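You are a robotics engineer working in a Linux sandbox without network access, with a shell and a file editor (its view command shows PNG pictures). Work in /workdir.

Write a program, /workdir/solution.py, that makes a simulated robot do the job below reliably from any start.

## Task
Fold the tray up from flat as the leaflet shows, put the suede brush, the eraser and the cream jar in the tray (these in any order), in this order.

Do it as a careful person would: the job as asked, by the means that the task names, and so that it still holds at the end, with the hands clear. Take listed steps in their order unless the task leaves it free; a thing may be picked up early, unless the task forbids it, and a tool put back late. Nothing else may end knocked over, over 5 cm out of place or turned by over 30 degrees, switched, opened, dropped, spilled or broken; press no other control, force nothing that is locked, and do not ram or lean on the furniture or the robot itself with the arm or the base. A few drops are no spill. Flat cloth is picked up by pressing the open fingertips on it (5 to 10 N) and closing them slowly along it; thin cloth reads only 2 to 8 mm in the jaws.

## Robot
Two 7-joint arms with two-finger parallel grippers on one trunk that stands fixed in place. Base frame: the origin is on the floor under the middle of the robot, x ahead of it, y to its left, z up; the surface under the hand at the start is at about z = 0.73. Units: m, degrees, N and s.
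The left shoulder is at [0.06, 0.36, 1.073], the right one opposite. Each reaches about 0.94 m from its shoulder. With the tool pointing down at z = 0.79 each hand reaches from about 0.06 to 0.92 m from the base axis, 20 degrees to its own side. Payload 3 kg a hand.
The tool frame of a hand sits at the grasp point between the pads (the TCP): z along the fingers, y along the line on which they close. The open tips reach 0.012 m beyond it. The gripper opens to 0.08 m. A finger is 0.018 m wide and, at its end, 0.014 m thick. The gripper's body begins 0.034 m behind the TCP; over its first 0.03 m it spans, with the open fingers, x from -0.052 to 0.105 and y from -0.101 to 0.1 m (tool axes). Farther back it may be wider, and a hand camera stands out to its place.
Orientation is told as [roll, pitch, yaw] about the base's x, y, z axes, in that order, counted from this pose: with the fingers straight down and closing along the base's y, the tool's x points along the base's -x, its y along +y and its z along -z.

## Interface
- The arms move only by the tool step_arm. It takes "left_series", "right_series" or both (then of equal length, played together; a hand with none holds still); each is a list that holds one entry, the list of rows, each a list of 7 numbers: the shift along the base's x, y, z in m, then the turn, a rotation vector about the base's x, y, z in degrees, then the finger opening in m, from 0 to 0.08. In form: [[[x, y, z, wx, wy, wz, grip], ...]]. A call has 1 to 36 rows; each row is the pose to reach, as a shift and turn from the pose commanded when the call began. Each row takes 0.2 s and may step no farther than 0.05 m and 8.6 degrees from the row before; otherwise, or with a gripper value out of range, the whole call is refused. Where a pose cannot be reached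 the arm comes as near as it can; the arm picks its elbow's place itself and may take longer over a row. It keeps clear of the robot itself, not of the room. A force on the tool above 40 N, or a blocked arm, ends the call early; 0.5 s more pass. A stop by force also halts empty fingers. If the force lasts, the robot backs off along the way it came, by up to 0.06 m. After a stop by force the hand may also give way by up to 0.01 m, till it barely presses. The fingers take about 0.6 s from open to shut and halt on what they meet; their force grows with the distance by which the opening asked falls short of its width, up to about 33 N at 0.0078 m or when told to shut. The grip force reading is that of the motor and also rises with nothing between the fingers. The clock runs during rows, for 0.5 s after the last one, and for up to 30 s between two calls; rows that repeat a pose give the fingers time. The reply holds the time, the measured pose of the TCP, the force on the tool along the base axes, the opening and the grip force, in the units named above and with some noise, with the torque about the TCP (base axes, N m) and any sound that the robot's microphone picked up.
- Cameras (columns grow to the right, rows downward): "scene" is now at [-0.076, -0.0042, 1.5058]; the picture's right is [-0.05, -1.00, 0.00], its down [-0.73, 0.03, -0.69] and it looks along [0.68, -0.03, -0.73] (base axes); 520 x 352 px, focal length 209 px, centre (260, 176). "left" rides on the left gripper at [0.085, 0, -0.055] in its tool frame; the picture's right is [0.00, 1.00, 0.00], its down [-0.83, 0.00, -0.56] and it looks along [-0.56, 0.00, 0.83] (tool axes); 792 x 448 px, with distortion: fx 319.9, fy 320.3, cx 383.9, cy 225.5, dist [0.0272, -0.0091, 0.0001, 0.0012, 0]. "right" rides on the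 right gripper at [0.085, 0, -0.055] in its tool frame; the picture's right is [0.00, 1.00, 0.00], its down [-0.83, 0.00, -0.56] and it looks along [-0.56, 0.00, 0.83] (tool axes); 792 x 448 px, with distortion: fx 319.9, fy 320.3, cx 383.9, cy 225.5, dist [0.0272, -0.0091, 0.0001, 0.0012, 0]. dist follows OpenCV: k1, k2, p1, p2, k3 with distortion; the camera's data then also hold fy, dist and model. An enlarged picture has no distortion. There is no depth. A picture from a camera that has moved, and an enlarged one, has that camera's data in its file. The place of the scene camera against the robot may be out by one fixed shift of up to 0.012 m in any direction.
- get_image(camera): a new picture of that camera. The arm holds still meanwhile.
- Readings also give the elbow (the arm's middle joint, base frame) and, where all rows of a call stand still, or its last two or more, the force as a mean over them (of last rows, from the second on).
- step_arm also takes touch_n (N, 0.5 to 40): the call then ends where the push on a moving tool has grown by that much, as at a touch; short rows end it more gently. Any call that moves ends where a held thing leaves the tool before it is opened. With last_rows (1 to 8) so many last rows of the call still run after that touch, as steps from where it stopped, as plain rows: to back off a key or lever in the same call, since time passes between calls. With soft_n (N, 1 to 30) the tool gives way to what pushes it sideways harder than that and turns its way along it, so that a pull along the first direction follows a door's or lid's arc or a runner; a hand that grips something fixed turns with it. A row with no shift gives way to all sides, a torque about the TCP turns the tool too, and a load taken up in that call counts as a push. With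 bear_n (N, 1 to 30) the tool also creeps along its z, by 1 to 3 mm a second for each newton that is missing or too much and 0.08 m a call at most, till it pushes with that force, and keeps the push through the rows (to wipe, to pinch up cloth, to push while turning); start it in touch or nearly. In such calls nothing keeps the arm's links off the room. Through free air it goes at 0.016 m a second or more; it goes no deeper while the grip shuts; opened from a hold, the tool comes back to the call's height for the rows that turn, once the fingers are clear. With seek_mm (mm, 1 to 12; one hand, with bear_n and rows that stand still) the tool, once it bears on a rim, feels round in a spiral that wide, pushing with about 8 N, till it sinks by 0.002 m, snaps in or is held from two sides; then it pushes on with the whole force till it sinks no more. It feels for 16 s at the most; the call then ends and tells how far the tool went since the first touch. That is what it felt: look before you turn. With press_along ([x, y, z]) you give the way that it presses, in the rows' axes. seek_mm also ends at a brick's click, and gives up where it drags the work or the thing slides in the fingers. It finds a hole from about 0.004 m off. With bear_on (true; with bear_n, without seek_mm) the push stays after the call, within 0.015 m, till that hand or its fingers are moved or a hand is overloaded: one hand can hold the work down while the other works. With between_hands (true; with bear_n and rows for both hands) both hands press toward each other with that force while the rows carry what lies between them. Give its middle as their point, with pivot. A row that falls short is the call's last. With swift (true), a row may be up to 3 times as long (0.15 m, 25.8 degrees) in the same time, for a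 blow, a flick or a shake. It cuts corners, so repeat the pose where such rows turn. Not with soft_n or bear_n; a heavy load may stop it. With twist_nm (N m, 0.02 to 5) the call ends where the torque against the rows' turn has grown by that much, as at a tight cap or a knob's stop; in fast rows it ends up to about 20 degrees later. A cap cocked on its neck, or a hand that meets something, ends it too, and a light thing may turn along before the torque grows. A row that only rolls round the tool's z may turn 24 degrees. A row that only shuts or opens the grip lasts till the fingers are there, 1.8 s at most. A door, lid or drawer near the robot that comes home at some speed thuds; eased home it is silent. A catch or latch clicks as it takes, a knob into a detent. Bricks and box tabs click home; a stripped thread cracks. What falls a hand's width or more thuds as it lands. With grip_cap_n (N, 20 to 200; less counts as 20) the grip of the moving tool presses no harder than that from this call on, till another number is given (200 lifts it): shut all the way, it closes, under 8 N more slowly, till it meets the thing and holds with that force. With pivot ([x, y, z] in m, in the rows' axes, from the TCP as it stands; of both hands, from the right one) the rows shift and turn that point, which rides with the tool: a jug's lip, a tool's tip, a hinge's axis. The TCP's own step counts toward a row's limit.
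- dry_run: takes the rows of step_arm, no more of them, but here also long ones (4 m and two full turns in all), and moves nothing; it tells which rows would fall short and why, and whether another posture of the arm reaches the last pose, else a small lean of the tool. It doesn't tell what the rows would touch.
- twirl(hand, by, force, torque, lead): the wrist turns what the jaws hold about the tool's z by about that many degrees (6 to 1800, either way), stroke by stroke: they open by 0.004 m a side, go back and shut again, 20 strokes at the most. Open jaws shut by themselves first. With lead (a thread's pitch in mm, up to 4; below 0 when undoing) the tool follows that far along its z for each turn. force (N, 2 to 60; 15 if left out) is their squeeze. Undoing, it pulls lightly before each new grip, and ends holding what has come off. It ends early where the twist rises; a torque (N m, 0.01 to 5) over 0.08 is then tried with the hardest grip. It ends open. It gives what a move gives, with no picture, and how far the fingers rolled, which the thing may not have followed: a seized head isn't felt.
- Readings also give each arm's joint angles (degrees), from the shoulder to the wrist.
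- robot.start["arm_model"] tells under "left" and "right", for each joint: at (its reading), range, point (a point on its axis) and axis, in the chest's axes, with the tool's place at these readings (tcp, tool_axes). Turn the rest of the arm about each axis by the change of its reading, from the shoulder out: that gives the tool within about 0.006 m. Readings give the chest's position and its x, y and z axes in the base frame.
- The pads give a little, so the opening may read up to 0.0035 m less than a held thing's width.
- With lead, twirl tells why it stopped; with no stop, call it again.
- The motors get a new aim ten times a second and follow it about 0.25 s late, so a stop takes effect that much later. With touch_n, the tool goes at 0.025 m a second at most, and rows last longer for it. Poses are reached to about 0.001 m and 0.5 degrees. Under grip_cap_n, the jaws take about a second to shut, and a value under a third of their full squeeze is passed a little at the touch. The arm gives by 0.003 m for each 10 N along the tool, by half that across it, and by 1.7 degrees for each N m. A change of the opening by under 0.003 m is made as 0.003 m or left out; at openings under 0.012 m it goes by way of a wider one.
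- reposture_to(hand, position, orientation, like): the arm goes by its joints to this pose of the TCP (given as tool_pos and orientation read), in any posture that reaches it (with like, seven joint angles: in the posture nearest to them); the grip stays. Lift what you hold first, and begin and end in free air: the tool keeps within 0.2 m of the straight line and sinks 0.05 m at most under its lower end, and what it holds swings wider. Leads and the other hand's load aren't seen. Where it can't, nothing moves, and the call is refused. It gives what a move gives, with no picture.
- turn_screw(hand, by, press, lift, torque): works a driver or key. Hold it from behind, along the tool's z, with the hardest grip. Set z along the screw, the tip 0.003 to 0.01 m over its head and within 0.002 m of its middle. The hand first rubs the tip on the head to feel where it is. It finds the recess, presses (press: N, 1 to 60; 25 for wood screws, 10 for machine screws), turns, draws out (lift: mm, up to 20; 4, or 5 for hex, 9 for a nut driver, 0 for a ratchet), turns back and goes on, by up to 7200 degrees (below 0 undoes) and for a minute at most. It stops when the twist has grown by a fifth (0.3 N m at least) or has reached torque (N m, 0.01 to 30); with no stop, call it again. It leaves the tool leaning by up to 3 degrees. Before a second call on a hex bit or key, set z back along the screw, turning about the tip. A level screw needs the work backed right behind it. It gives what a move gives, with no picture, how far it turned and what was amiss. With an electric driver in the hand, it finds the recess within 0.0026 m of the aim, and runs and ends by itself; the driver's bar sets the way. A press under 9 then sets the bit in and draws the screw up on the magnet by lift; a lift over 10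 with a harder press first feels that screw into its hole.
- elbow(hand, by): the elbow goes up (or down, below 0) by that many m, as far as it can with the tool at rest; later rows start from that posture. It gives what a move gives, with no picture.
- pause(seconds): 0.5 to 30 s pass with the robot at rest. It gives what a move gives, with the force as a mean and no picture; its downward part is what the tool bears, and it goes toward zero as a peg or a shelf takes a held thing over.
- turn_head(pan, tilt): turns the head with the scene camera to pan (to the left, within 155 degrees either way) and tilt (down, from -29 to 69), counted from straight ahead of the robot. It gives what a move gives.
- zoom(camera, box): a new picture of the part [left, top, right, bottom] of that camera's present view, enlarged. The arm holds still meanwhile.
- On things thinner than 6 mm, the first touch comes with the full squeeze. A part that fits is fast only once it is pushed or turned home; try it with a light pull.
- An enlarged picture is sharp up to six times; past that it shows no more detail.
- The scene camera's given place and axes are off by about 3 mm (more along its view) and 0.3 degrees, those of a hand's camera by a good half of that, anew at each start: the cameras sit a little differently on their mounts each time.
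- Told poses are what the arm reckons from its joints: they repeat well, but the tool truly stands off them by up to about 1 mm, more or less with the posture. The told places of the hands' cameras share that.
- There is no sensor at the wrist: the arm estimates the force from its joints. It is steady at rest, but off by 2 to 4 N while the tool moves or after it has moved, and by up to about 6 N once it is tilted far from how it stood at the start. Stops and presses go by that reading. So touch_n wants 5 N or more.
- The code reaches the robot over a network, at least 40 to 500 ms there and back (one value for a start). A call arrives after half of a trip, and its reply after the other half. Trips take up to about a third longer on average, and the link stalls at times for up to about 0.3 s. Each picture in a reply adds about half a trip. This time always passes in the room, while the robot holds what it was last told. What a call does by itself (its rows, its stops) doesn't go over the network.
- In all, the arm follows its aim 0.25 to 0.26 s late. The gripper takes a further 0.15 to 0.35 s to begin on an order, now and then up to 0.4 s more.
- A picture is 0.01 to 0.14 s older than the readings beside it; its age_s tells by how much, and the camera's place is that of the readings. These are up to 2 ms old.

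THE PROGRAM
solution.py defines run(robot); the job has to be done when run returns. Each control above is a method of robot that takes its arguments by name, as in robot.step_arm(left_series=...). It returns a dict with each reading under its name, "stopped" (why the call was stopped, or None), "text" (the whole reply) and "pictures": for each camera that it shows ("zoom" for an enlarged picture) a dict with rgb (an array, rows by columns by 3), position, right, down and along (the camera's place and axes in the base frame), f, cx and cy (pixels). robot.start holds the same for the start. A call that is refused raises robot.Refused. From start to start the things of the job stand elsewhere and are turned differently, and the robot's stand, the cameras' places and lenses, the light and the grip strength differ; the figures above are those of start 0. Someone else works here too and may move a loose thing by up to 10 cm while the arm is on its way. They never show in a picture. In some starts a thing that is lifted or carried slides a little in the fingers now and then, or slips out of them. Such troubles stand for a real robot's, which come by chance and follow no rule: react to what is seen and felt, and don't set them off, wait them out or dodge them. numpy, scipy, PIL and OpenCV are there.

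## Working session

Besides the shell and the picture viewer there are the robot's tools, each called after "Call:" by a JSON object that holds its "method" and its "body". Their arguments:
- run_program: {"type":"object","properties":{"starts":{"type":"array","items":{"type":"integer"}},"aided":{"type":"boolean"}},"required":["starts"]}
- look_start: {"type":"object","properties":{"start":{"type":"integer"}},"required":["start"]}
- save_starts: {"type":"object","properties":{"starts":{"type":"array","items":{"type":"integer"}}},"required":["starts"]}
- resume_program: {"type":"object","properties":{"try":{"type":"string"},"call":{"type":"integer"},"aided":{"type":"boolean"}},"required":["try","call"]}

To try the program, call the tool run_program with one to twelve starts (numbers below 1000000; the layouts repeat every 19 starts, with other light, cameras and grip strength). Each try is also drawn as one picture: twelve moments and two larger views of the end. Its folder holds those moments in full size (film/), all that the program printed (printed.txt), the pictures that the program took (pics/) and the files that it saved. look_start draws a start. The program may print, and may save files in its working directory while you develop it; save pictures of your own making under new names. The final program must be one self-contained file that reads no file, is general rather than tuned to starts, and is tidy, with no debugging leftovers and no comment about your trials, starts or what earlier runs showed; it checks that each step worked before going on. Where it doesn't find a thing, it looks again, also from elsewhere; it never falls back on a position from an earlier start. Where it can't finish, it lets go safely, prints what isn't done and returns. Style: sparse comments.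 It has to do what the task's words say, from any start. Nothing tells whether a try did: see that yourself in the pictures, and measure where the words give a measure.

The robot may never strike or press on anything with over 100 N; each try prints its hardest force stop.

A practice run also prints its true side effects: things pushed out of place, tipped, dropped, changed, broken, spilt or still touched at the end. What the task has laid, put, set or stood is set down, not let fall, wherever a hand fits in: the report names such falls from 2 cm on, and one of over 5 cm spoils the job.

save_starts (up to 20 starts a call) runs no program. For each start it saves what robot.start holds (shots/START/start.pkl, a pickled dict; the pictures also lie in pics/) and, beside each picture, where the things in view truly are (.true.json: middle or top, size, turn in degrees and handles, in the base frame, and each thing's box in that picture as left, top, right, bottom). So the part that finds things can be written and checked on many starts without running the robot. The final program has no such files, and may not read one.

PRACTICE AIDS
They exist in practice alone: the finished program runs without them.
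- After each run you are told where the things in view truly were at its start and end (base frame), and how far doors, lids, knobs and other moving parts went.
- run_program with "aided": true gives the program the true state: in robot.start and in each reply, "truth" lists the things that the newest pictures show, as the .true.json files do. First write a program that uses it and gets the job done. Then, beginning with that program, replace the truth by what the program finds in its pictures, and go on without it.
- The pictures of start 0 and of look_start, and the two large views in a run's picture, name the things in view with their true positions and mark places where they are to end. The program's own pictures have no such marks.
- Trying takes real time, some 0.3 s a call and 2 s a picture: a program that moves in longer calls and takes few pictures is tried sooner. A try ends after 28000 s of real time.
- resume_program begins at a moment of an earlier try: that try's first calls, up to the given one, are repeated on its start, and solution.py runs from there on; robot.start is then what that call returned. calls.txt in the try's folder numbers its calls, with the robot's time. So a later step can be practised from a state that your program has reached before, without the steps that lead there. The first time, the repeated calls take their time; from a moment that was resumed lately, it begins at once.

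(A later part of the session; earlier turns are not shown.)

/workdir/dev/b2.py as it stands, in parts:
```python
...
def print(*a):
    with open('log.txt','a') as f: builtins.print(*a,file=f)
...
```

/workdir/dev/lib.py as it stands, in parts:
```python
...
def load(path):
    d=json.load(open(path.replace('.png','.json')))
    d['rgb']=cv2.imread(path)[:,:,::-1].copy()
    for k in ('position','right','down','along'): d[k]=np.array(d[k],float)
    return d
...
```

View /workdir/dev/t.png

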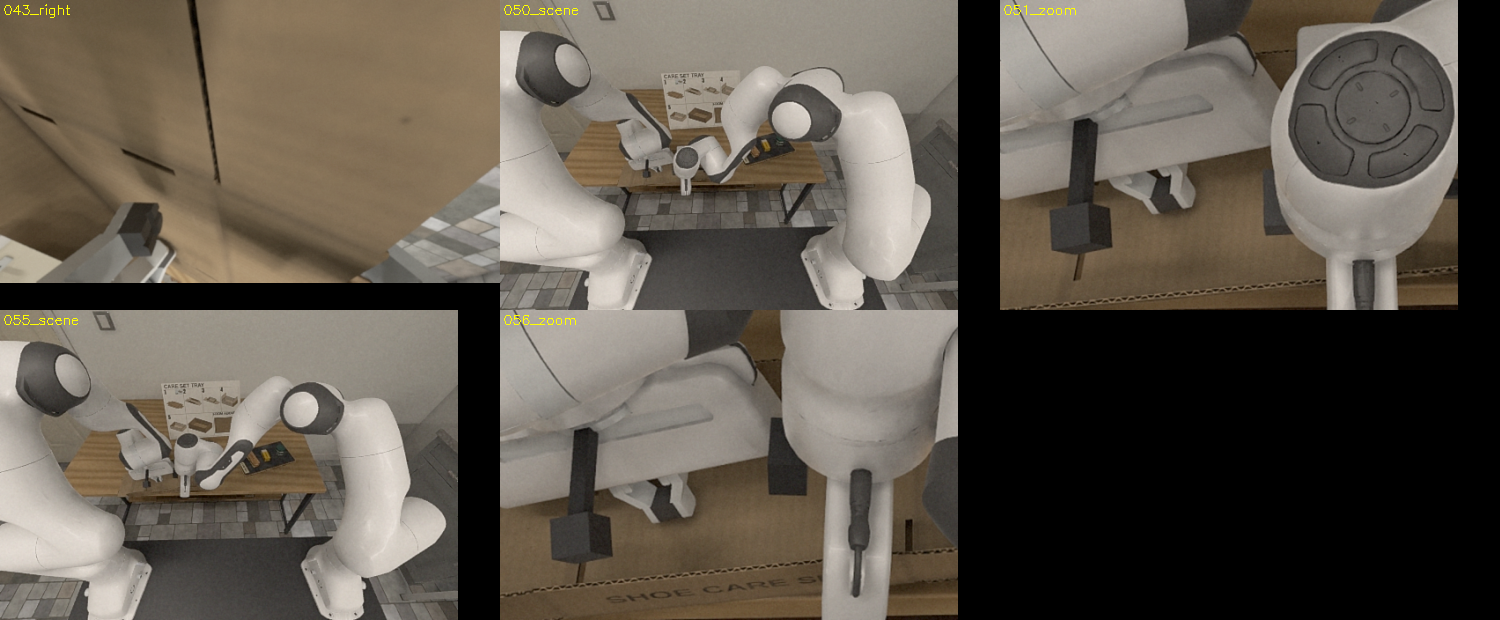

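```bash
cd /workdir && ls && ls dev && cat dev/b2.py
```

```text
dev
pics
runs
shots
solution.py
start0
b2.py
base.py
e1.py
e2.py
e3.py
e4.py
e5.py
e6.py
last.sh
lay.py
lib.py
m0.png
m1.png
m2.png
m3.png
maps.py
mj.py
mont.py
p1.py
p2.py
sheet.py
t.png
t2.png
x1.py
import builtins
import cv2
import numpy as np
from scipy.spatial.transform import Rotation
def print(*a):
    with open('log.txt','a') as f: builtins.print(*a,file=f)
X,Y,Z=np.eye(3)
DOWN=np.diag([-1.,1,-1])
TABLE=0.73
TIP=0.012
def rot(v): return Rotation.from_rotvec(np.asarray(v,float),degrees=True).as_matrix()
def rotvec(R): return Rotation.from_matrix(R).as_rotvec(degrees=True)
def sind(a): return np.sin(np.radians(a))
def cosd(a): return np.cos(np.radians(a))
def project(c,P):
    Q=np.asarray(P,float)-c['position']
    z=Q@c['along']; x=Q@c['right']/z; y=Q@c['down']/z
    if c.get('dist') is not None:
        k1,k2,p1,p2,k3=c['dist']; r2=x*x+y*y; s=1+k1*r2+k2*r2**2+k3*r2**3
        x,y=x*s+2*p1*x*y+p2*(r2+2*x*x), y*s+p1*(r2+2*y*y)+2*p2*x*y
    return np.stack([c['f']*x+c['cx'],c.get('fy',c['f'])*y+c['cy']],-1)
def tool(cam,pitch=0,out=None,roll=0):
    """Fingers down, camera on side cam; the top leans by pitch toward cam, then by roll toward out."""
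    R=rot(pitch*np.cross(Z,cam))@np.column_stack([cam,np.cross(-Z,cam),-Z])
    return R if out is None else rot(roll*np.cross(Z,out))@R
class Bot:
    def __init__(s,robot):
        s.robot=robot; s.r=robot.start; s.T={}; s.cmd={}; s.n=0
        for h in('left','right'):
            g=s.r[h+'_gripper_width']
            s.cmd[h]=[*s.pose(h),0.08 if g>0.079 else 0.0 if g<0.006 else g]
        s.note(s.r); s.c=np.zeros(3); s.F=np.eye(3)
    def note(s,r):
        for t in r.get('truth') or []: s.T[t['name']]=t
        return r
    def pose(s,h): return np.array(s.r[h+'_tool_pos']),Rotation.from_euler('xyz',s.r[h+'_orientation'],degrees=True).as_matrix()@DOWN
    def force(s,h): return np.array(s.r[h+'_wrist_force'])
    def dense(s,h,way,step,turn):
        p,R,g=s.cmd[h]; out=[]
        for w in way:
            q,Q,gg=[a if a is not None else b for a,b in zip((list(w)+[None,None])[:3],(p,R,g))]
            q=np.asarray(q,float); rv=rotvec(Q@R.T)
            n=max(1,int(np.ceil(max(np.linalg.norm(q-p)/step,np.linalg.norm(rv)/turn)-1e-6)))
            out+=[(p+(q-p)*k/n,rot(rv*k/n)@R,g+(gg-g)*k/n) for k in range(1,n+1)]
            p,R,g=q,Q,gg
        return out
    def go(s,left=None,right=None,step=0.04,turn=8,**kw):
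        P={h:s.dense(h,w,step,turn) for h,w in(('left',left),('right',right)) if w}
        n=max(map(len,P.values()))
        for h in P: P[h]+=[P[h][-1]]*(n-len(P[h]))
        for i in range(0,n,36):
            a={}
            for h in P:
                p,R,_=s.cmd[h]
                a[h+'_series']=[[[*map(float,q-p),*map(float,rotvec(Q@R.T)),float(np.clip(g,0,0.08))] for q,Q,g in P[h][i:i+36]]]
            s.r=s.note(s.robot.step_arm(**a,**kw)); s.n+=1
            for h in P: s.cmd[h]=list(P[h][i:i+36][-1])
            if s.r['stopped'] or 'bear_n' in kw or 'soft_n' in kw or 'out of reach' in s.r['text']:
                for h in P: s.cmd[h][:2]=s.pose(h)
            snd=[l for l in s.extra() if 'sound' in l or 'click' in l or 'hear' in l]
            if snd: print('  SOUND',snd)
            if 'out of reach' in s.r['text']: print('  REACH',[l for l in s.extra() if 'reach' in l]); break
            if s.r['stopped']: print('  STOP',s.r['stopped'][:90]); break
        return s.r
    def mv(s,h,*way,**kw): return s.go(**{h:list(way)},**kw)
    def extra(s):
        return [l for l in s.r['text'].split('\n') if not l.startswith(('time','left_','right_','chest','head','left joints','right joints'))]
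    def pic(s,c): s.n+=1; return s.note(s.robot.get_image(camera=c))['pictures'][c]
    def zoomat(s,P,half=50):
        c=s.robot.start['pictures']['scene'] if 'scene' in s.robot.start.get('pictures',{}) else s.pic('scene')
        x,y=project(c,P); s.n+=1
        return s.note(s.robot.zoom(camera='scene',box=[int(x-half),int(y-half*.677),int(x+half),int(y+half*.677)]))
    def angles(s):
        return ' '.join('%s=%.1f'%(''.join(w[0] for w in n.split()[1:]),t['now']) for n,t in sorted(s.T.items()) if 'now' in t and abs(t['now'])>0.5)
    def log(s,tag,*hs):
        t=s.T.get('tray inside',{}); c=np.array(t.get('top',t.get('centre',[0,0,0])))
        print('#%d'%s.n,tag,*['%s%s F%s w%.0f'%(h[0],np.round(s.loc(h)*1000).astype(int),np.round(s.force(h)).astype(int),1000*s.r[h+'_gripper_width']) for h in hs],'|',s.angles(),'|',c,t.get('yaw'),t.get('tilt',''))
    def P(s,*v): return s.c+s.F@np.array(v[0] if len(v)==1 else v,float)
    def at(s,xyz,R,g,pt=(0,0,TIP)):
        R=s.F@R
        return (s.P(xyz)-R@np.array(pt),R,g)
    def loc(s,h,pt=(0,0,TIP)):
        p,R=s.pose(h); return s.F.T@(p+R@np.array(pt)-s.c)
    def up(s,h,z,g=None):
        p,R,g0=s.cmd[h]; return (np.array([p[0],p[1],TABLE+z]),R,g0 if g is None else g)
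    def press(s,h,n,on=True):
        s.mv(h,*[s.cmd[h]]*5,bear_n=n,press_along=[0,0,-1],**({'bear_on':True} if on else {}))
    def sync(s,h): s.cmd[h][:2]=s.pose(h)
    def rise(s,h,dz,g=None):
        p,R,g0=s.cmd[h]; g=g0 if g is None else g
        s.mv(h,(p+Z*0.012,R,g),(p+Z*dz,R,g),(p+Z*dz,R,g)); s.sync(h)
    def wait(s,t): s.r=s.note(s.robot.pause(seconds=t)); s.n+=1
```

```bash
cd /workdir && cat dev/p1.py dev/p2.py dev/x1.py; cat dev/last.sh; cat dev/sheet.py; cat dev/lib.py
```

```text
HALF_W,HALF_L,WALL=0.0715,0.113,0.058
def table_edge(c,ys):
    xs=np.arange(0.25,0.62,0.001)
    P=np.stack(np.broadcast_arrays(xs[:,None],ys[None],TABLE),-1)
    px=project(c,P).astype(np.float32)
    im=cv2.remap(c['rgb'].astype(np.float32),px[...,0],px[...,1],cv2.INTER_LINEAR,borderValue=(np.nan,)*3)
    w=np.nanmedian(im[...,0]-im[...,2],1); w=np.nan_to_num(w)
    g=w[4:]-w[:-4]
    return xs[2+np.argmax(g)]
def frame(b):
    t=b.T['tray']; a=(t['yaw']%180)-90
    b.c=np.array([*t['centre'][:2],TABLE]); b.F=rot([0,0,a]); return a
def drag(b,h,goal):
    for k in range(3):
        a=frame(b); d=np.array([*goal,TABLE])-b.c
        if abs(a)<1.5 and abs(d[0])<0.004 and abs(d[1])<0.01: break
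        R=tool(-X)
        b.mv(h,b.at((0.02,0,0.05),R,0.08),b.at((0.02,0,0.02),R,0.08),b.at((0.02,0,0.008),R,0.08))
        b.press(h,10,False)
        p,Q,g=b.cmd[h]; T=rot([0,0,-a])
        b.mv(h,(b.c+d+T@(p-b.c),T@Q,g),step=0.004,turn=1.5,bear_n=10,press_along=[0,0,-1])
        b.rise(h,0.05); b.log('dragged',h)
def side(R,o): return np.sign(o@R[:,1])
def under(o,th,L,along,t=0.0015):
    return o*(HALF_W+L*cosd(th)+t*sind(th))+Z*(0.0015+L*sind(th)-t*cosd(th))+along
def hook_pose(b,o,cam,along,th,L=0.052,dz=0,du=0,g=0.08):
    roll=float(np.clip(90-th,0,25))
    R=tool(cam,12,o,roll)
    if th<=90: return b.at(under(o,th,L,along)+Z*dz+o*du,R,g,(0,side(R,o)*g/2,-0.006))
    return b.at(under(o,th,L-0.017,along),R,g,(0,side(R,o)*g/2,0.011))
def fold_wall(b,h,o,cam,along,th0,top=150):
    b.mv(h,*[hook_pose(b,o,cam,along,t) for t in (th0,15,30,45,55,65,75,90,100,110) if t>=th0],step=0.008); b.log('th110','left','right'); frame(b)
    b.mv(h,*[hook_pose(b,o,cam,along,t) for t in np.linspace(115,top,5)],step=0.006); b.wait(8); b.log('top','left','right')
    b.mv(h,*[hook_pose(b,o,cam,along,t) for t in (135,120,105,90,70)],step=0.01)
    b.mv(h,b.up(h,0.13)); b.log('released','left','right')
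def long_walls(b):
    frame(b)
    b.go(left=[(np.array([0.45,0.25,1.02]),tool(-X,-30),0.08)],right=[(np.array([0.45,-0.2,1.0]),tool(-X),0.0)])
    E=table_edge(b.pic('left'),np.arange(0.0,0.5,0.004)); print('edge',E)
    drag(b,'left',(E+0.075,0.28)); frame(b)
    RS=tool(-X,10,-Y,10)
    b.go(left=[b.up('left',0.15),hook_pose(b,X,Y,Y*0.085,0,dz=0.12,du=0.02)],right=[b.at((-0.12,-0.2,0.15),RS,0),b.at((-0.12,-0.05,0.08),RS,0)])
    b.pic('left'); frame(b)
    b.go(left=[hook_pose(b,X,Y,Y*0.085,0,dz=0.06,du=0.02)],right=[b.at((-0.12,-0.05,0.02),RS,0),b.at((-0.12,-0.05,0.007),RS,0)])
    b.mv('right',b.at((-0.12,-0.05,-0.004),RS,0),step=0.003); b.log('seesaw','right')
    b.mv('left',hook_pose(b,X,Y,Y*0.085,0,dz=0.024,du=0.02),hook_pose(b,X,Y,Y*0.085,0,dz=0.024,du=-0.002),step=0.01); b.log('hook in','left')
    RH=tool(-X,15,-Y,12)
    b.mv('right',b.at((-0.12,-0.05,0.012),RS,0),step=0.004)
    b.mv('right',b.at((-0.11,-0.05,0.04),RS,0),b.at((0.005,-0.05,0.04),RH,0))
    b.mv('right',b.at((0.005,-0.05,0.008),RH,0),step=0.005)
    b.press('right',25); b.log('held','left','right'); frame(b)
    fold_wall(b,'left',X,Y,Y*0.085,30)
    b.rise('right',0.12); b.pic('left'); frame(b); b.log('far done')
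    RH=tool(-X,-10,Y,12)
    b.go(left=[b.at((0.0,0.05,0.1),RH,0)],right=[hook_pose(b,-X,-Y,-Y*0.085,0,dz=0.12,du=0.025)])
    b.go(left=[b.at((0.0,0.05,0.02),RH,0),b.at((0.0,0.05,0.009),RH,0)],right=[hook_pose(b,-X,-Y,-Y*0.085,0,dz=0.01,du=0.025),hook_pose(b,-X,-Y,-Y*0.085,0,dz=-0.006,du=0.025)])
    b.press('left',25); b.pic('right'); frame(b); b.log('held','left','right')
    b.mv('right',hook_pose(b,-X,-Y,-Y*0.085,0,dz=-0.006),step=0.01)
    fold_wall(b,'right',-X,-Y,-Y*0.085,0)
    b.rise('left',0.12); b.pic('right'); b.log('near done'); frame(b)
EAR_Y=0.110
def pinch(b,h,sy,lean=5):
    R=tool(-sy*Y,15,-X,lean); x=-HALF_W-0.038*sind(lean)
    other='left' if h=='right' else 'right'
    b.go(**{h:[b.up(h,0.14),b.at((x,-sy*0.06,0.1),R,0.04)],other:[b.up(other,0.14),b.at((0.0,sy*0.15,0.14),tool(sy*Y,0),0.08)]})
    b.mv(h,b.at((x,-sy*0.06,0.038),R,0.04),step=0.02)
    b.mv(h,(None,None,0.0),(None,None,0.0)); b.log('pinched',h)
def carry(b,h,d,lift=0.004):
    p,R,g=b.cmd[h]
    b.mv(h,(p+Z*lift,R,g),(p+d+Z*lift,R,g),(p+d,R,g),step=0.01); b.c=b.c+d
def ear_pose(b,sx,sy,phi,gap=0,z=0.038,lean=5):
    o=sx*X; R=tool(sy*Y,12,o,lean); s=side(R,o)
    H=np.array([sx*(HALF_W+z*sind(lean)),sy*EAR_Y,z])
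    d=np.array([-sx*sind(phi),sy*cosd(phi),0]); n=np.array([sx*cosd(phi),sy*sind(phi),0])
    r=0.052 if phi<=90 else 0.0375
    c=H+r*d+n*(0.0015+gap)
    g=0.07 if phi<=130 else abs(H[0])+0.0015-abs(c[0])+(0.01 if phi<145 else 0)
    return b.at(c,R,g,(-0.009,-s*(g/2+(0.0145 if phi<=90 else 0)),0.011))
def ear(b,h,sx,sy,top=152):
    p,R,g=ear_pose(b,sx,sy,0,0.012)
    b.mv(h,b.up(h,0.11),(p+Z*0.05,R,g),(p,R,g))
    b.mv(h,*[ear_pose(b,sx,sy,t) for t in (0,20,40,60,75,90,105,120,130,140,top,top,top)],step=0.015); b.log('ear',h)
    b.wait(8); b.log('  dwelt',h)
    b.mv(h,*[ear_pose(b,sx,sy,t) for t in (140,130,130,110,90,75)],step=0.015)
    b.mv(h,b.up(h,0.11)); b.log('  rel','left','right')
def ears(b):
    pinch(b,'left',-1); frame(b)
    carry(b,'left',X*0.02); b.press('left',8); b.pic('right'); frame(b)
    for sx in(1,-1): ear(b,'right',sx,-1)
    b.pic('right')
    b.mv('left',(None,None,0.04),(None,None,0.04)); b.rise('left',0.08); frame(b)
    pinch(b,'right',1); b.press('right',8); b.pic('left'); frame(b)
    for sx in(1,-1): ear(b,'left',sx,1)
    b.pic('left'); b.log('ears done')
def run(robot):
    b=Bot(robot); b.pic('right'); frame(b); b.sync('right')
    for t in (0,20,40,55,65,72,78,84,90,100,110,120):
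        b.mv('right',hook_pose(b,-X,-Y,-Y*0.085,t),step=0.008); b.log('th%d'%t,'left','right')
        if t in(65,84) or b.r['stopped']: b.zoomat(b.P(0,0,0.06),36)
        if b.r['stopped']: print(b.r['text']); b.pic('left'); break
d=$(ls -d runs/*/ | tail -1); echo $d; cat $(find $d -name log.txt)
import sys,glob,cv2,numpy as np,os
# usage: sheet.py [run] cols width [indices...]
a=sys.argv[1:]
d=sorted(glob.glob('runs/*/'))[-1] if a[0]=='-' else glob.glob('runs/'+a[0]+'*/')[0]
cols=int(a[1]); w=int(a[2])
fs=sorted(glob.glob(d+'pics/*.png'))
fs=[f for f in fs if not os.path.basename(f).startswith('000')]
if len(a)>3:
    if ':' in a[3]: fs=fs[slice(*[int(x) if x else None for x in a[3].split(':')])]
    else: fs=[fs[int(i)] for i in a[3:]]
ims=[]
for f in fs:
    im=cv2.imread(f); h=int(w*0.62); s=min(w/im.shape[1],h/im.shape[0])
    im=cv2.resize(im,None,fx=s,fy=s,interpolation=cv2.INTER_AREA); o=np.zeros((h,w,3),np.uint8); o[:im.shape[0],:im.shape[1]]=im[:h,:w]
    o=(255*(o/255.)**0.75).astype(np.uint8)
    cv2.putText(o,os.path.basename(f)[:-4],(3,14),0,0.45,(0,255,255),1); ims.append(o)
while len(ims)%cols: ims.append(ims[0]*0)
cv2.imwrite('dev/t.png',np.vstack([np.hstack(ims[i:i+cols]) for i in range(0,len(ims),cols)]))
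print(d,len(fs))
import cv2,numpy as np,json
def load(path):
    d=json.load(open(path.replace('.png','.json')))
    d['rgb']=cv2.imread(path)[:,:,::-1].copy()
    for k in ('position','right','down','along'): d[k]=np.array(d[k],float)
    return d
def project(c,P):
    Q=np.asarray(P,float)-c['position']
    z=Q@c['along']; x=Q@c['right']/z; y=Q@c['down']/z
    if 'dist' in c and c['dist'] is not None:
        k1,k2,p1,p2,k3=c['dist']; r2=x*x+y*y; s=1+k1*r2+k2*r2**2+k3*r2**3
        x,y=x*s+2*p1*x*y+p2*(r2+2*x*x), y*s+p1*(r2+2*y*y)+2*p2*x*y
    return np.stack([c['f']*x+c['cx'],c.get('fy',c['f'])*y+c['cy']],-1)
def ortho(c,cen,yaw,w,h,res,z):
    u=(np.arange(int(w/res))+.5)*res-w/2; v=h/2-(np.arange(int(h/res))+.5)*res
    U,V=np.meshgrid(u,v); a=np.radians(yaw)
    P=np.stack([cen[0]+U*np.cos(a)-V*np.sin(a),cen[1]+U*np.sin(a)+V*np.cos(a),np.full_like(U,z)],-1)
    px=project(c,P).astype(np.float32)
    return cv2.remap(c['rgb'],px[...,0],px[...,1],cv2.INTER_CUBIC)
```

View /workdir/start0/pics/000_scene.png

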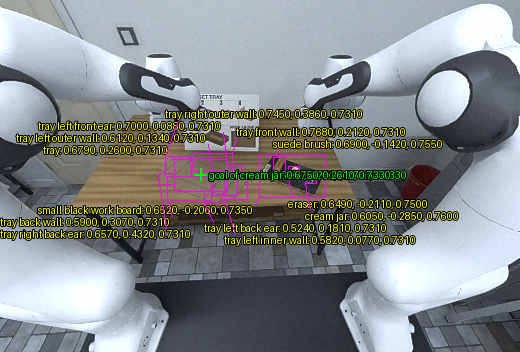

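```bash
cd /workdir && ls runs | tail -8; ls runs/021_start5; cat runs/021_start5/calls.txt | cut -c1-150; cat runs/021_start5/log.txt 2>/dev/null || find runs/021_start5 -name log.txt | xargs cat; python3 -c "
import json
d=json.load(open('shots/5/pics/000_scene.true.json'))
for t in d['things']: print(t)
"
```

```text
015_start5
016_start5
017_start5
018_start5
019_start5
020_start5
021_start5
022_start5
calls.txt
film
film.png
log.txt
pics
printed.txt
solution.py
1 1.5 s step_arm
2 1.7 s get_image
3 4.5 s step_arm
4 6.2 s step_arm
5 12.0 s step_arm
6 13.4 s step_arm
7 14.8 s step_arm
8 16.5 s step_arm
9 18.7 s step_arm
10 20.1 s step_arm
11 23.8 s step_arm
12 24.1 s get_image
13 25.6 s step_arm
14 27.1 s step_arm
15 29.3 s step_arm
16 30.9 s step_arm
17 32.4 s step_arm
18 34.6 s step_arm
19 36.4 s step_arm
20 39.9 s step_arm
21 41.9 s step_arm
22 50.6 s pause
23 52.8 s step_arm
24 54.7 s step_arm
25 56.5 s step_arm
26 56.7 s get_image
27 61.0 s step_arm
28 62.5 s step_arm
29 64.3 s step_arm
30 64.6 s get_image
31 66.1 s step_arm
32 69.5 s step_arm
33 73.2 s step_arm
34 82.0 s pause
35 84.2 s step_arm
36 85.5 s step_arm
37 87.3 s step_arm
38 87.5 s get_image
39 90.3 s step_arm
40 91.8 s step_arm
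41 93.4 s step_arm
42 95.0 s step_arm
43 96.7 s step_arm
44 97.0 s get_image
45 99.5 s step_arm
46 101.0 s step_arm
47 109.7 s pause
48 111.2 s step_arm
49 112.7 s step_arm
50 115.4 s step_arm
51 119.9 s step_arm
52 128.6 s pause
53 130.6 s step_arm
54 131.8 s step_arm
55 132.0 s get_image
56 133.9 s step_arm
57 135.5 s step_arm
58 137.9 s step_arm
59 139.5 s step_arm
60 142.0 s step_arm
61 143.7 s step_arm
62 144.0 s get_image
63 147.8 s step_arm
64 152.2 s step_arm
65 161.0 s pause
66 163.0 s step_arm
67 164.1 s step_arm
68 166.2 s step_arm
69 171.7 s step_arm
70 180.5 s pause
71 182.4 s step_arm
72 184.1 s step_arm
73 184.3 s get_image
edge 0.3770000000000001
#6 dragged l[-36  79  48] F[ 0  0 -1] w80 |  | [0.463 0.256 0.733] -91.0 
#10 dragged l[12 24 48] F[-2  1  0] w80 |  | [0.458 0.271 0.733] -90.0 
#14 seesaw r[-120  -51   -3] F[1 0 1] w0 | fw=-0.7 | [0.456 0.271 0.747] -90.0 
#15 hook in l[78 81 25] F[-3  1  0] w80 | fw=-0.7 | [0.456 0.271 0.747] -90.0 
#19 held l[77 81 25] F[-4  2 -4] w80 r[  6 -50   7] F[ 2 -3 21] w0 | bw=21.9 fw=-0.7 rbe=1.3 row=1.3 | [0.456 0.271 0.735] -90.0 
#20 th110 l[25 85 37] F[ 6 -3  5] w80 r[  6 -48   6] F[-2 -2 24] w0 | bw=92.8 fw=-0.7 rbe=1.3 row=0.6 | [0.453 0.273 0.733] -88.0 
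#22 top l[ 5 85 24] F[ 2 -2  7] w80 r[  7 -50   6] F[-3 -1 26] w0 | bw=134.7 lbe=-0.9 rbe=-0.9 | [0.45  0.274 0.733] -86.0 
#24 released l[ 48  81 119] F[-2 -1 -1] w80 r[  7 -50   6] F[-3 -1 26] w0 | bw=79.3 lbe=-0.9 rbe=-0.9 | [0.45  0.274 0.733] -86.0 
#26 far done | bw=79.3 lbe=-0.9 rbe=-0.9 | [0.45  0.271 0.733] -86.0 
#30 held l[ 0 50  5] F[-9 -2 26] w0 r[-105  -81   -5] F[ 3  3 -1] w80 | bw=79.3 lbe=-0.9 rbe=-0.9 | [0.45  0.271 0.733] -86.0 
  STOP stopped in row 14 (left hand): the force on the tool passed its limit at 40 N (the reading
#32 th110 l[ 5 51  7] F[ 1 -1  0] w10 r[-48 -82  48] F[2 0 0] w80 | bw=79.0 fw=46.1 lbe=-0.9 low=0.7 rbe=-0.9 | [0.464 0.279 0.733] -78.0 
#34 top l[-3 46  6] F[0 3 2] w0 r[ -4 -84  19] F[-1 -3  1] w80 | bw=78.6 fw=40.1 lbe=-0.9 rbe=-0.9 | [0.5   0.301 0.733] -52.0 
#36 released l[-4 46  6] F[-2  2  2] w0 r[-50 -79 119] F[1 2 0] w80 | bw=78.6 fw=28.2 lbe=-0.9 rbe=-0.9 | [0.5   0.301 0.733] -52.0 
#38 near done | bw=78.6 fw=28.2 lbe=-0.9 rbe=-0.9 | [0.499 0.301 0.733] -52.0 
#41 pinched l[-74  60  38] F[-1 -4 -1] w0 | bw=78.6 fw=28.2 lbe=-0.9 rbe=-0.9 | [0.499 0.301 0.733] -52.0 
  REACH ['right hand out of reach, approached as far as the arm can: row 4 (row 4: the arm is stretched; short by 0.022 m and 2.0 degrees)']
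  REACH ['right hand out of reach, approached as far as the arm can: row 1 (row 1: the arm is stretched; short by 0.014 m and 1.0 degrees)']
#46 ear r[  46 -156   90] F[ 1 -1  0] w70 | bw=78.6 fw=28.2 lbe=-0.9 rbe=-0.9 | [0.499 0.301 0.733] -52.0 
#47   dwelt r[  46 -156   90] F[ 1 -1  0] w70 | bw=78.6 fw=28.2 lbe=-0.9 rbe=-0.9 | [0.499 0.301 0.733] -52.0 
  REACH ['right hand out of reach, approached as far as the arm can: row 1 (row 1: the arm is stretched; short by 0.013 m and 1.0 degrees)']
#49   rel l[-59  48  11] F[-2  1 -1] w0 r[  46 -154   98] F[1 0 0] w70 | bw=78.6 fw=28.2 lbe=-0.9 rbe=-0.9 | [0.499 0.301 0.733] -52.0 
#51 ear r[-65 -86  34] F[ 0  0 -1] w20 | bw=78.5 fw=25.2 lbe=-0.9 rbe=-0.9 rfe=-1.2 | [0.501 0.315 0.733] -49.0 
#52   dwelt r[-65 -86  34] F[ 0  0 -1] w20 | bw=78.5 fw=25.2 lbe=-0.9 rbe=-0.9 rfe=-1.2 | [0.501 0.315 0.733] -49.0 
#54   rel l[-59  48  11] F[ 0  1 -1] w0 r[ -74 -133   98] F[ 2  0 -1] w70 | bw=78.5 fw=24.9 lbe=-0.9 rbe=-0.9 rfe=-1.2 | [0.501 0.314 0.733] -49.0 
#60 pinched r[-74 -60  38] F[0 0 1] w0 | bw=78.5 fw=23.0 lbe=-0.9 rbe=-0.9 rfe=-1.2 | [0.484 0.303 0.733] -48.0 
#64 ear l[66 86 34] F[-1  1  1] w20 | bw=76.4 fw=19.4 lbe=91.6 rbe=-0.9 rfe=-0.6 | [0.504 0.283 0.733] -57.0 
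#65   dwelt l[66 86 34] F[-1  1  1] w20 | bw=76.4 fw=19.4 lbe=91.5 rbe=-0.9 rfe=-0.6 | [0.504 0.283 0.733] -57.0 
#67   rel l[ 75 133  98] F[-1  1 -2] w70 r[-74 -60   9] F[1 0 0] w0 | bw=76.2 fw=20.5 lbe=49.1 rbe=-0.9 rfe=-0.6 | [0.503 0.264 0.733] -54.0 
  REACH ['left hand out of reach, approached as far as the arm can: row 5 (row 5: joint 4 at its end (1 is at the shoulder); short by 0.008 m and 0.0 degrees)']
#69 ear l[-66  87  34] F[-4  0  0] w20 | bw=76.2 fw=20.5 lbe=49.1 rbe=-0.9 rfe=-0.6 | [0.503 0.264 0.733] -54.0 
#70   dwelt l[-66  87  34] F[-4  0  0] w20 | bw=76.2 fw=20.5 lbe=49.1 rbe=-0.9 rfe=-0.6 | [0.503 0.264 0.733] -54.0 
#72   rel l[-74 133  97] F[-2  1 -2] w70 r[-75 -60   9] F[2 0 0] w0 | bw=76.2 fw=20.5 lbe=49.1 rbe=-0.9 rfe=-0.6 | [0.503 0.264 0.733] -54.0 
#73 ears done | bw=76.2 fw=20.5 lbe=49.1 rbe=-0.9 rfe=-0.6 | [0.503 0.264 0.733] -54.0 
{'name': 'tray', 'centre': [0.503, 0.199, 0.731], 'size': [0.226, 0.143, 0.003], 'yaw': -93.0, 'tilt': 0, 'foot_top_z': [0.73, 0.733], 'box': [183, 171, 239, 198]}
{'name': 'suede brush', 'centre': [0.565, -0.139, 0.755], 'size': [0.116, 0.034, 0.03], 'yaw': -157.0, 'tilt': 0, 'foot_top_z': [0.74, 0.77], 'box': [278, 158, 295, 179]}
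{'name': 'tray inside', 'top': [0.507, 0.198, 0.733], 'size': [0.182, 0.116], 'yaw': -93.0}
{'name': 'eraser', 'centre': [0.591, -0.215, 0.75], 'size': [0.064, 0.026, 0.021], 'yaw': -168.0, 'tilt': 0, 'foot_top_z': [0.74, 0.761], 'box': [297, 158, 307, 172]}
{'name': 'cream jar', 'centre': [0.619, -0.297, 0.76], 'size': [0.046, 0.046, 0.041], 'yaw': -161.0, 'tilt': 0, 'foot_top_z': [0.74, 0.781], 'box': [313, 153, 324, 165]}
{'name': 'small black work board', 'centre': [0.589, -0.21, 0.735], 'size': [0.17, 0.3, 0.01], 'yaw': -161.0, 'tilt': 0, 'foot_top_z': [0.73, 0.74], 'box': [265, 148, 336, 190]}
{'name': 'tray left back ear', 'centre': [0.61, 0.335, 0.731], 'handles': [[0.608, 0.362, 0.731]], 'moves': 'turns', 'axis': [1.0, -0.06, 0.0], 'pivot': [0.61, 0.302, 0.731], 'now': 0.0, 'shut_open': [90.0, 0.0], 'box': [178, 162, 194, 170]}
{'name': 'tray back wall', 'centre': [0.603, 0.193, 0.731], 'moves': 'turns', 'axis': [-0.06, -1.0, 0.0], 'pivot': [0.574, 0.194, 0.731], 'now': 0.0, 'shut_open': [90.0, 0.0], 'box': [191, 162, 239, 172]}
{'name': 'tray left outer wall', 'centre': [0.511, 0.341, 0.731], 'moves': 'turns', 'axis': [1.0, -0.06, 0.0], 'pivot': [0.509, 0.312, 0.731], 'now': 0.0, 'shut_open': [90.0, 0.0], 'box': [169, 170, 190, 197]}
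{'name': 'tray left wall top', 'centre': [0.513, 0.373, 0.731], 'moves': 'turns', 'axis': [1.0, -0.06, 0.0], 'pivot': [0.513, 0.37, 0.731], 'now': 0.0, 'shut_open': [90.0, 0.0], 'box': [168, 171, 178, 195]}
{'name': 'tray left inner wall', 'centre': [0.515, 0.405, 0.731], 'handles': [[0.516, 0.426, 0.731]], 'moves': 'turns', 'axis': [1.0, -0.06, 0.0], 'pivot': [0.513, 0.376, 0.731], 'now': 0.0, 'shut_open': [90.0, 0.0], 'box': [155, 171, 176, 195]}
{'name': 'tray left front ear', 'centre': [0.412, 0.346, 0.731], 'handles': [[0.418, 0.373, 0.731]], 'moves': 'turns', 'axis': [1.0, -0.06, 0.0], 'pivot': [0.408, 0.314, 0.731], 'now': 0.0, 'shut_open': [90.0, 0.0], 'box': [165, 196, 183, 208]}
{'name': 'tray leaflet', 'centre': [0.853, 0.121, 0.863], 'size': [0.42, 0.193, 0.265], 'yaw': -86.0, 'tilt': 0, 'foot_top_z': [0.73, 0.995], 'box': [187, 80, 274, 147]}
{'name': 'tray front wall', 'centre': [0.402, 0.204, 0.731], 'moves': 'turns', 'axis': [0.06, 1.0, 0.0], 'pivot': [0.432, 0.203, 0.731], 'now': 0.0, 'shut_open': [90.0, 0.0], 'box': [179, 196, 234, 210]}
{'name': 'tray right back ear', 'centre': [0.594, 0.051, 0.731], 'handles': [[0.588, 0.024, 0.731]], 'moves': 'turns', 'axis': [-1.0, 0.06, 0.0], 'pivot': [0.598, 0.083, 0.731], 'now': 0.0, 'shut_open': [90.0, 0.0], 'box': [238, 163, 253, 172]}
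{'name': 'tray right outer wall', 'centre': [0.495, 0.056, 0.731], 'moves': 'turns', 'axis': [-1.0, 0.06, 0.0], 'pivot': [0.496, 0.085, 0.731], 'now': 0.0, 'shut_open': [90.0, 0.0], 'box': [235, 172, 251, 199]}
```

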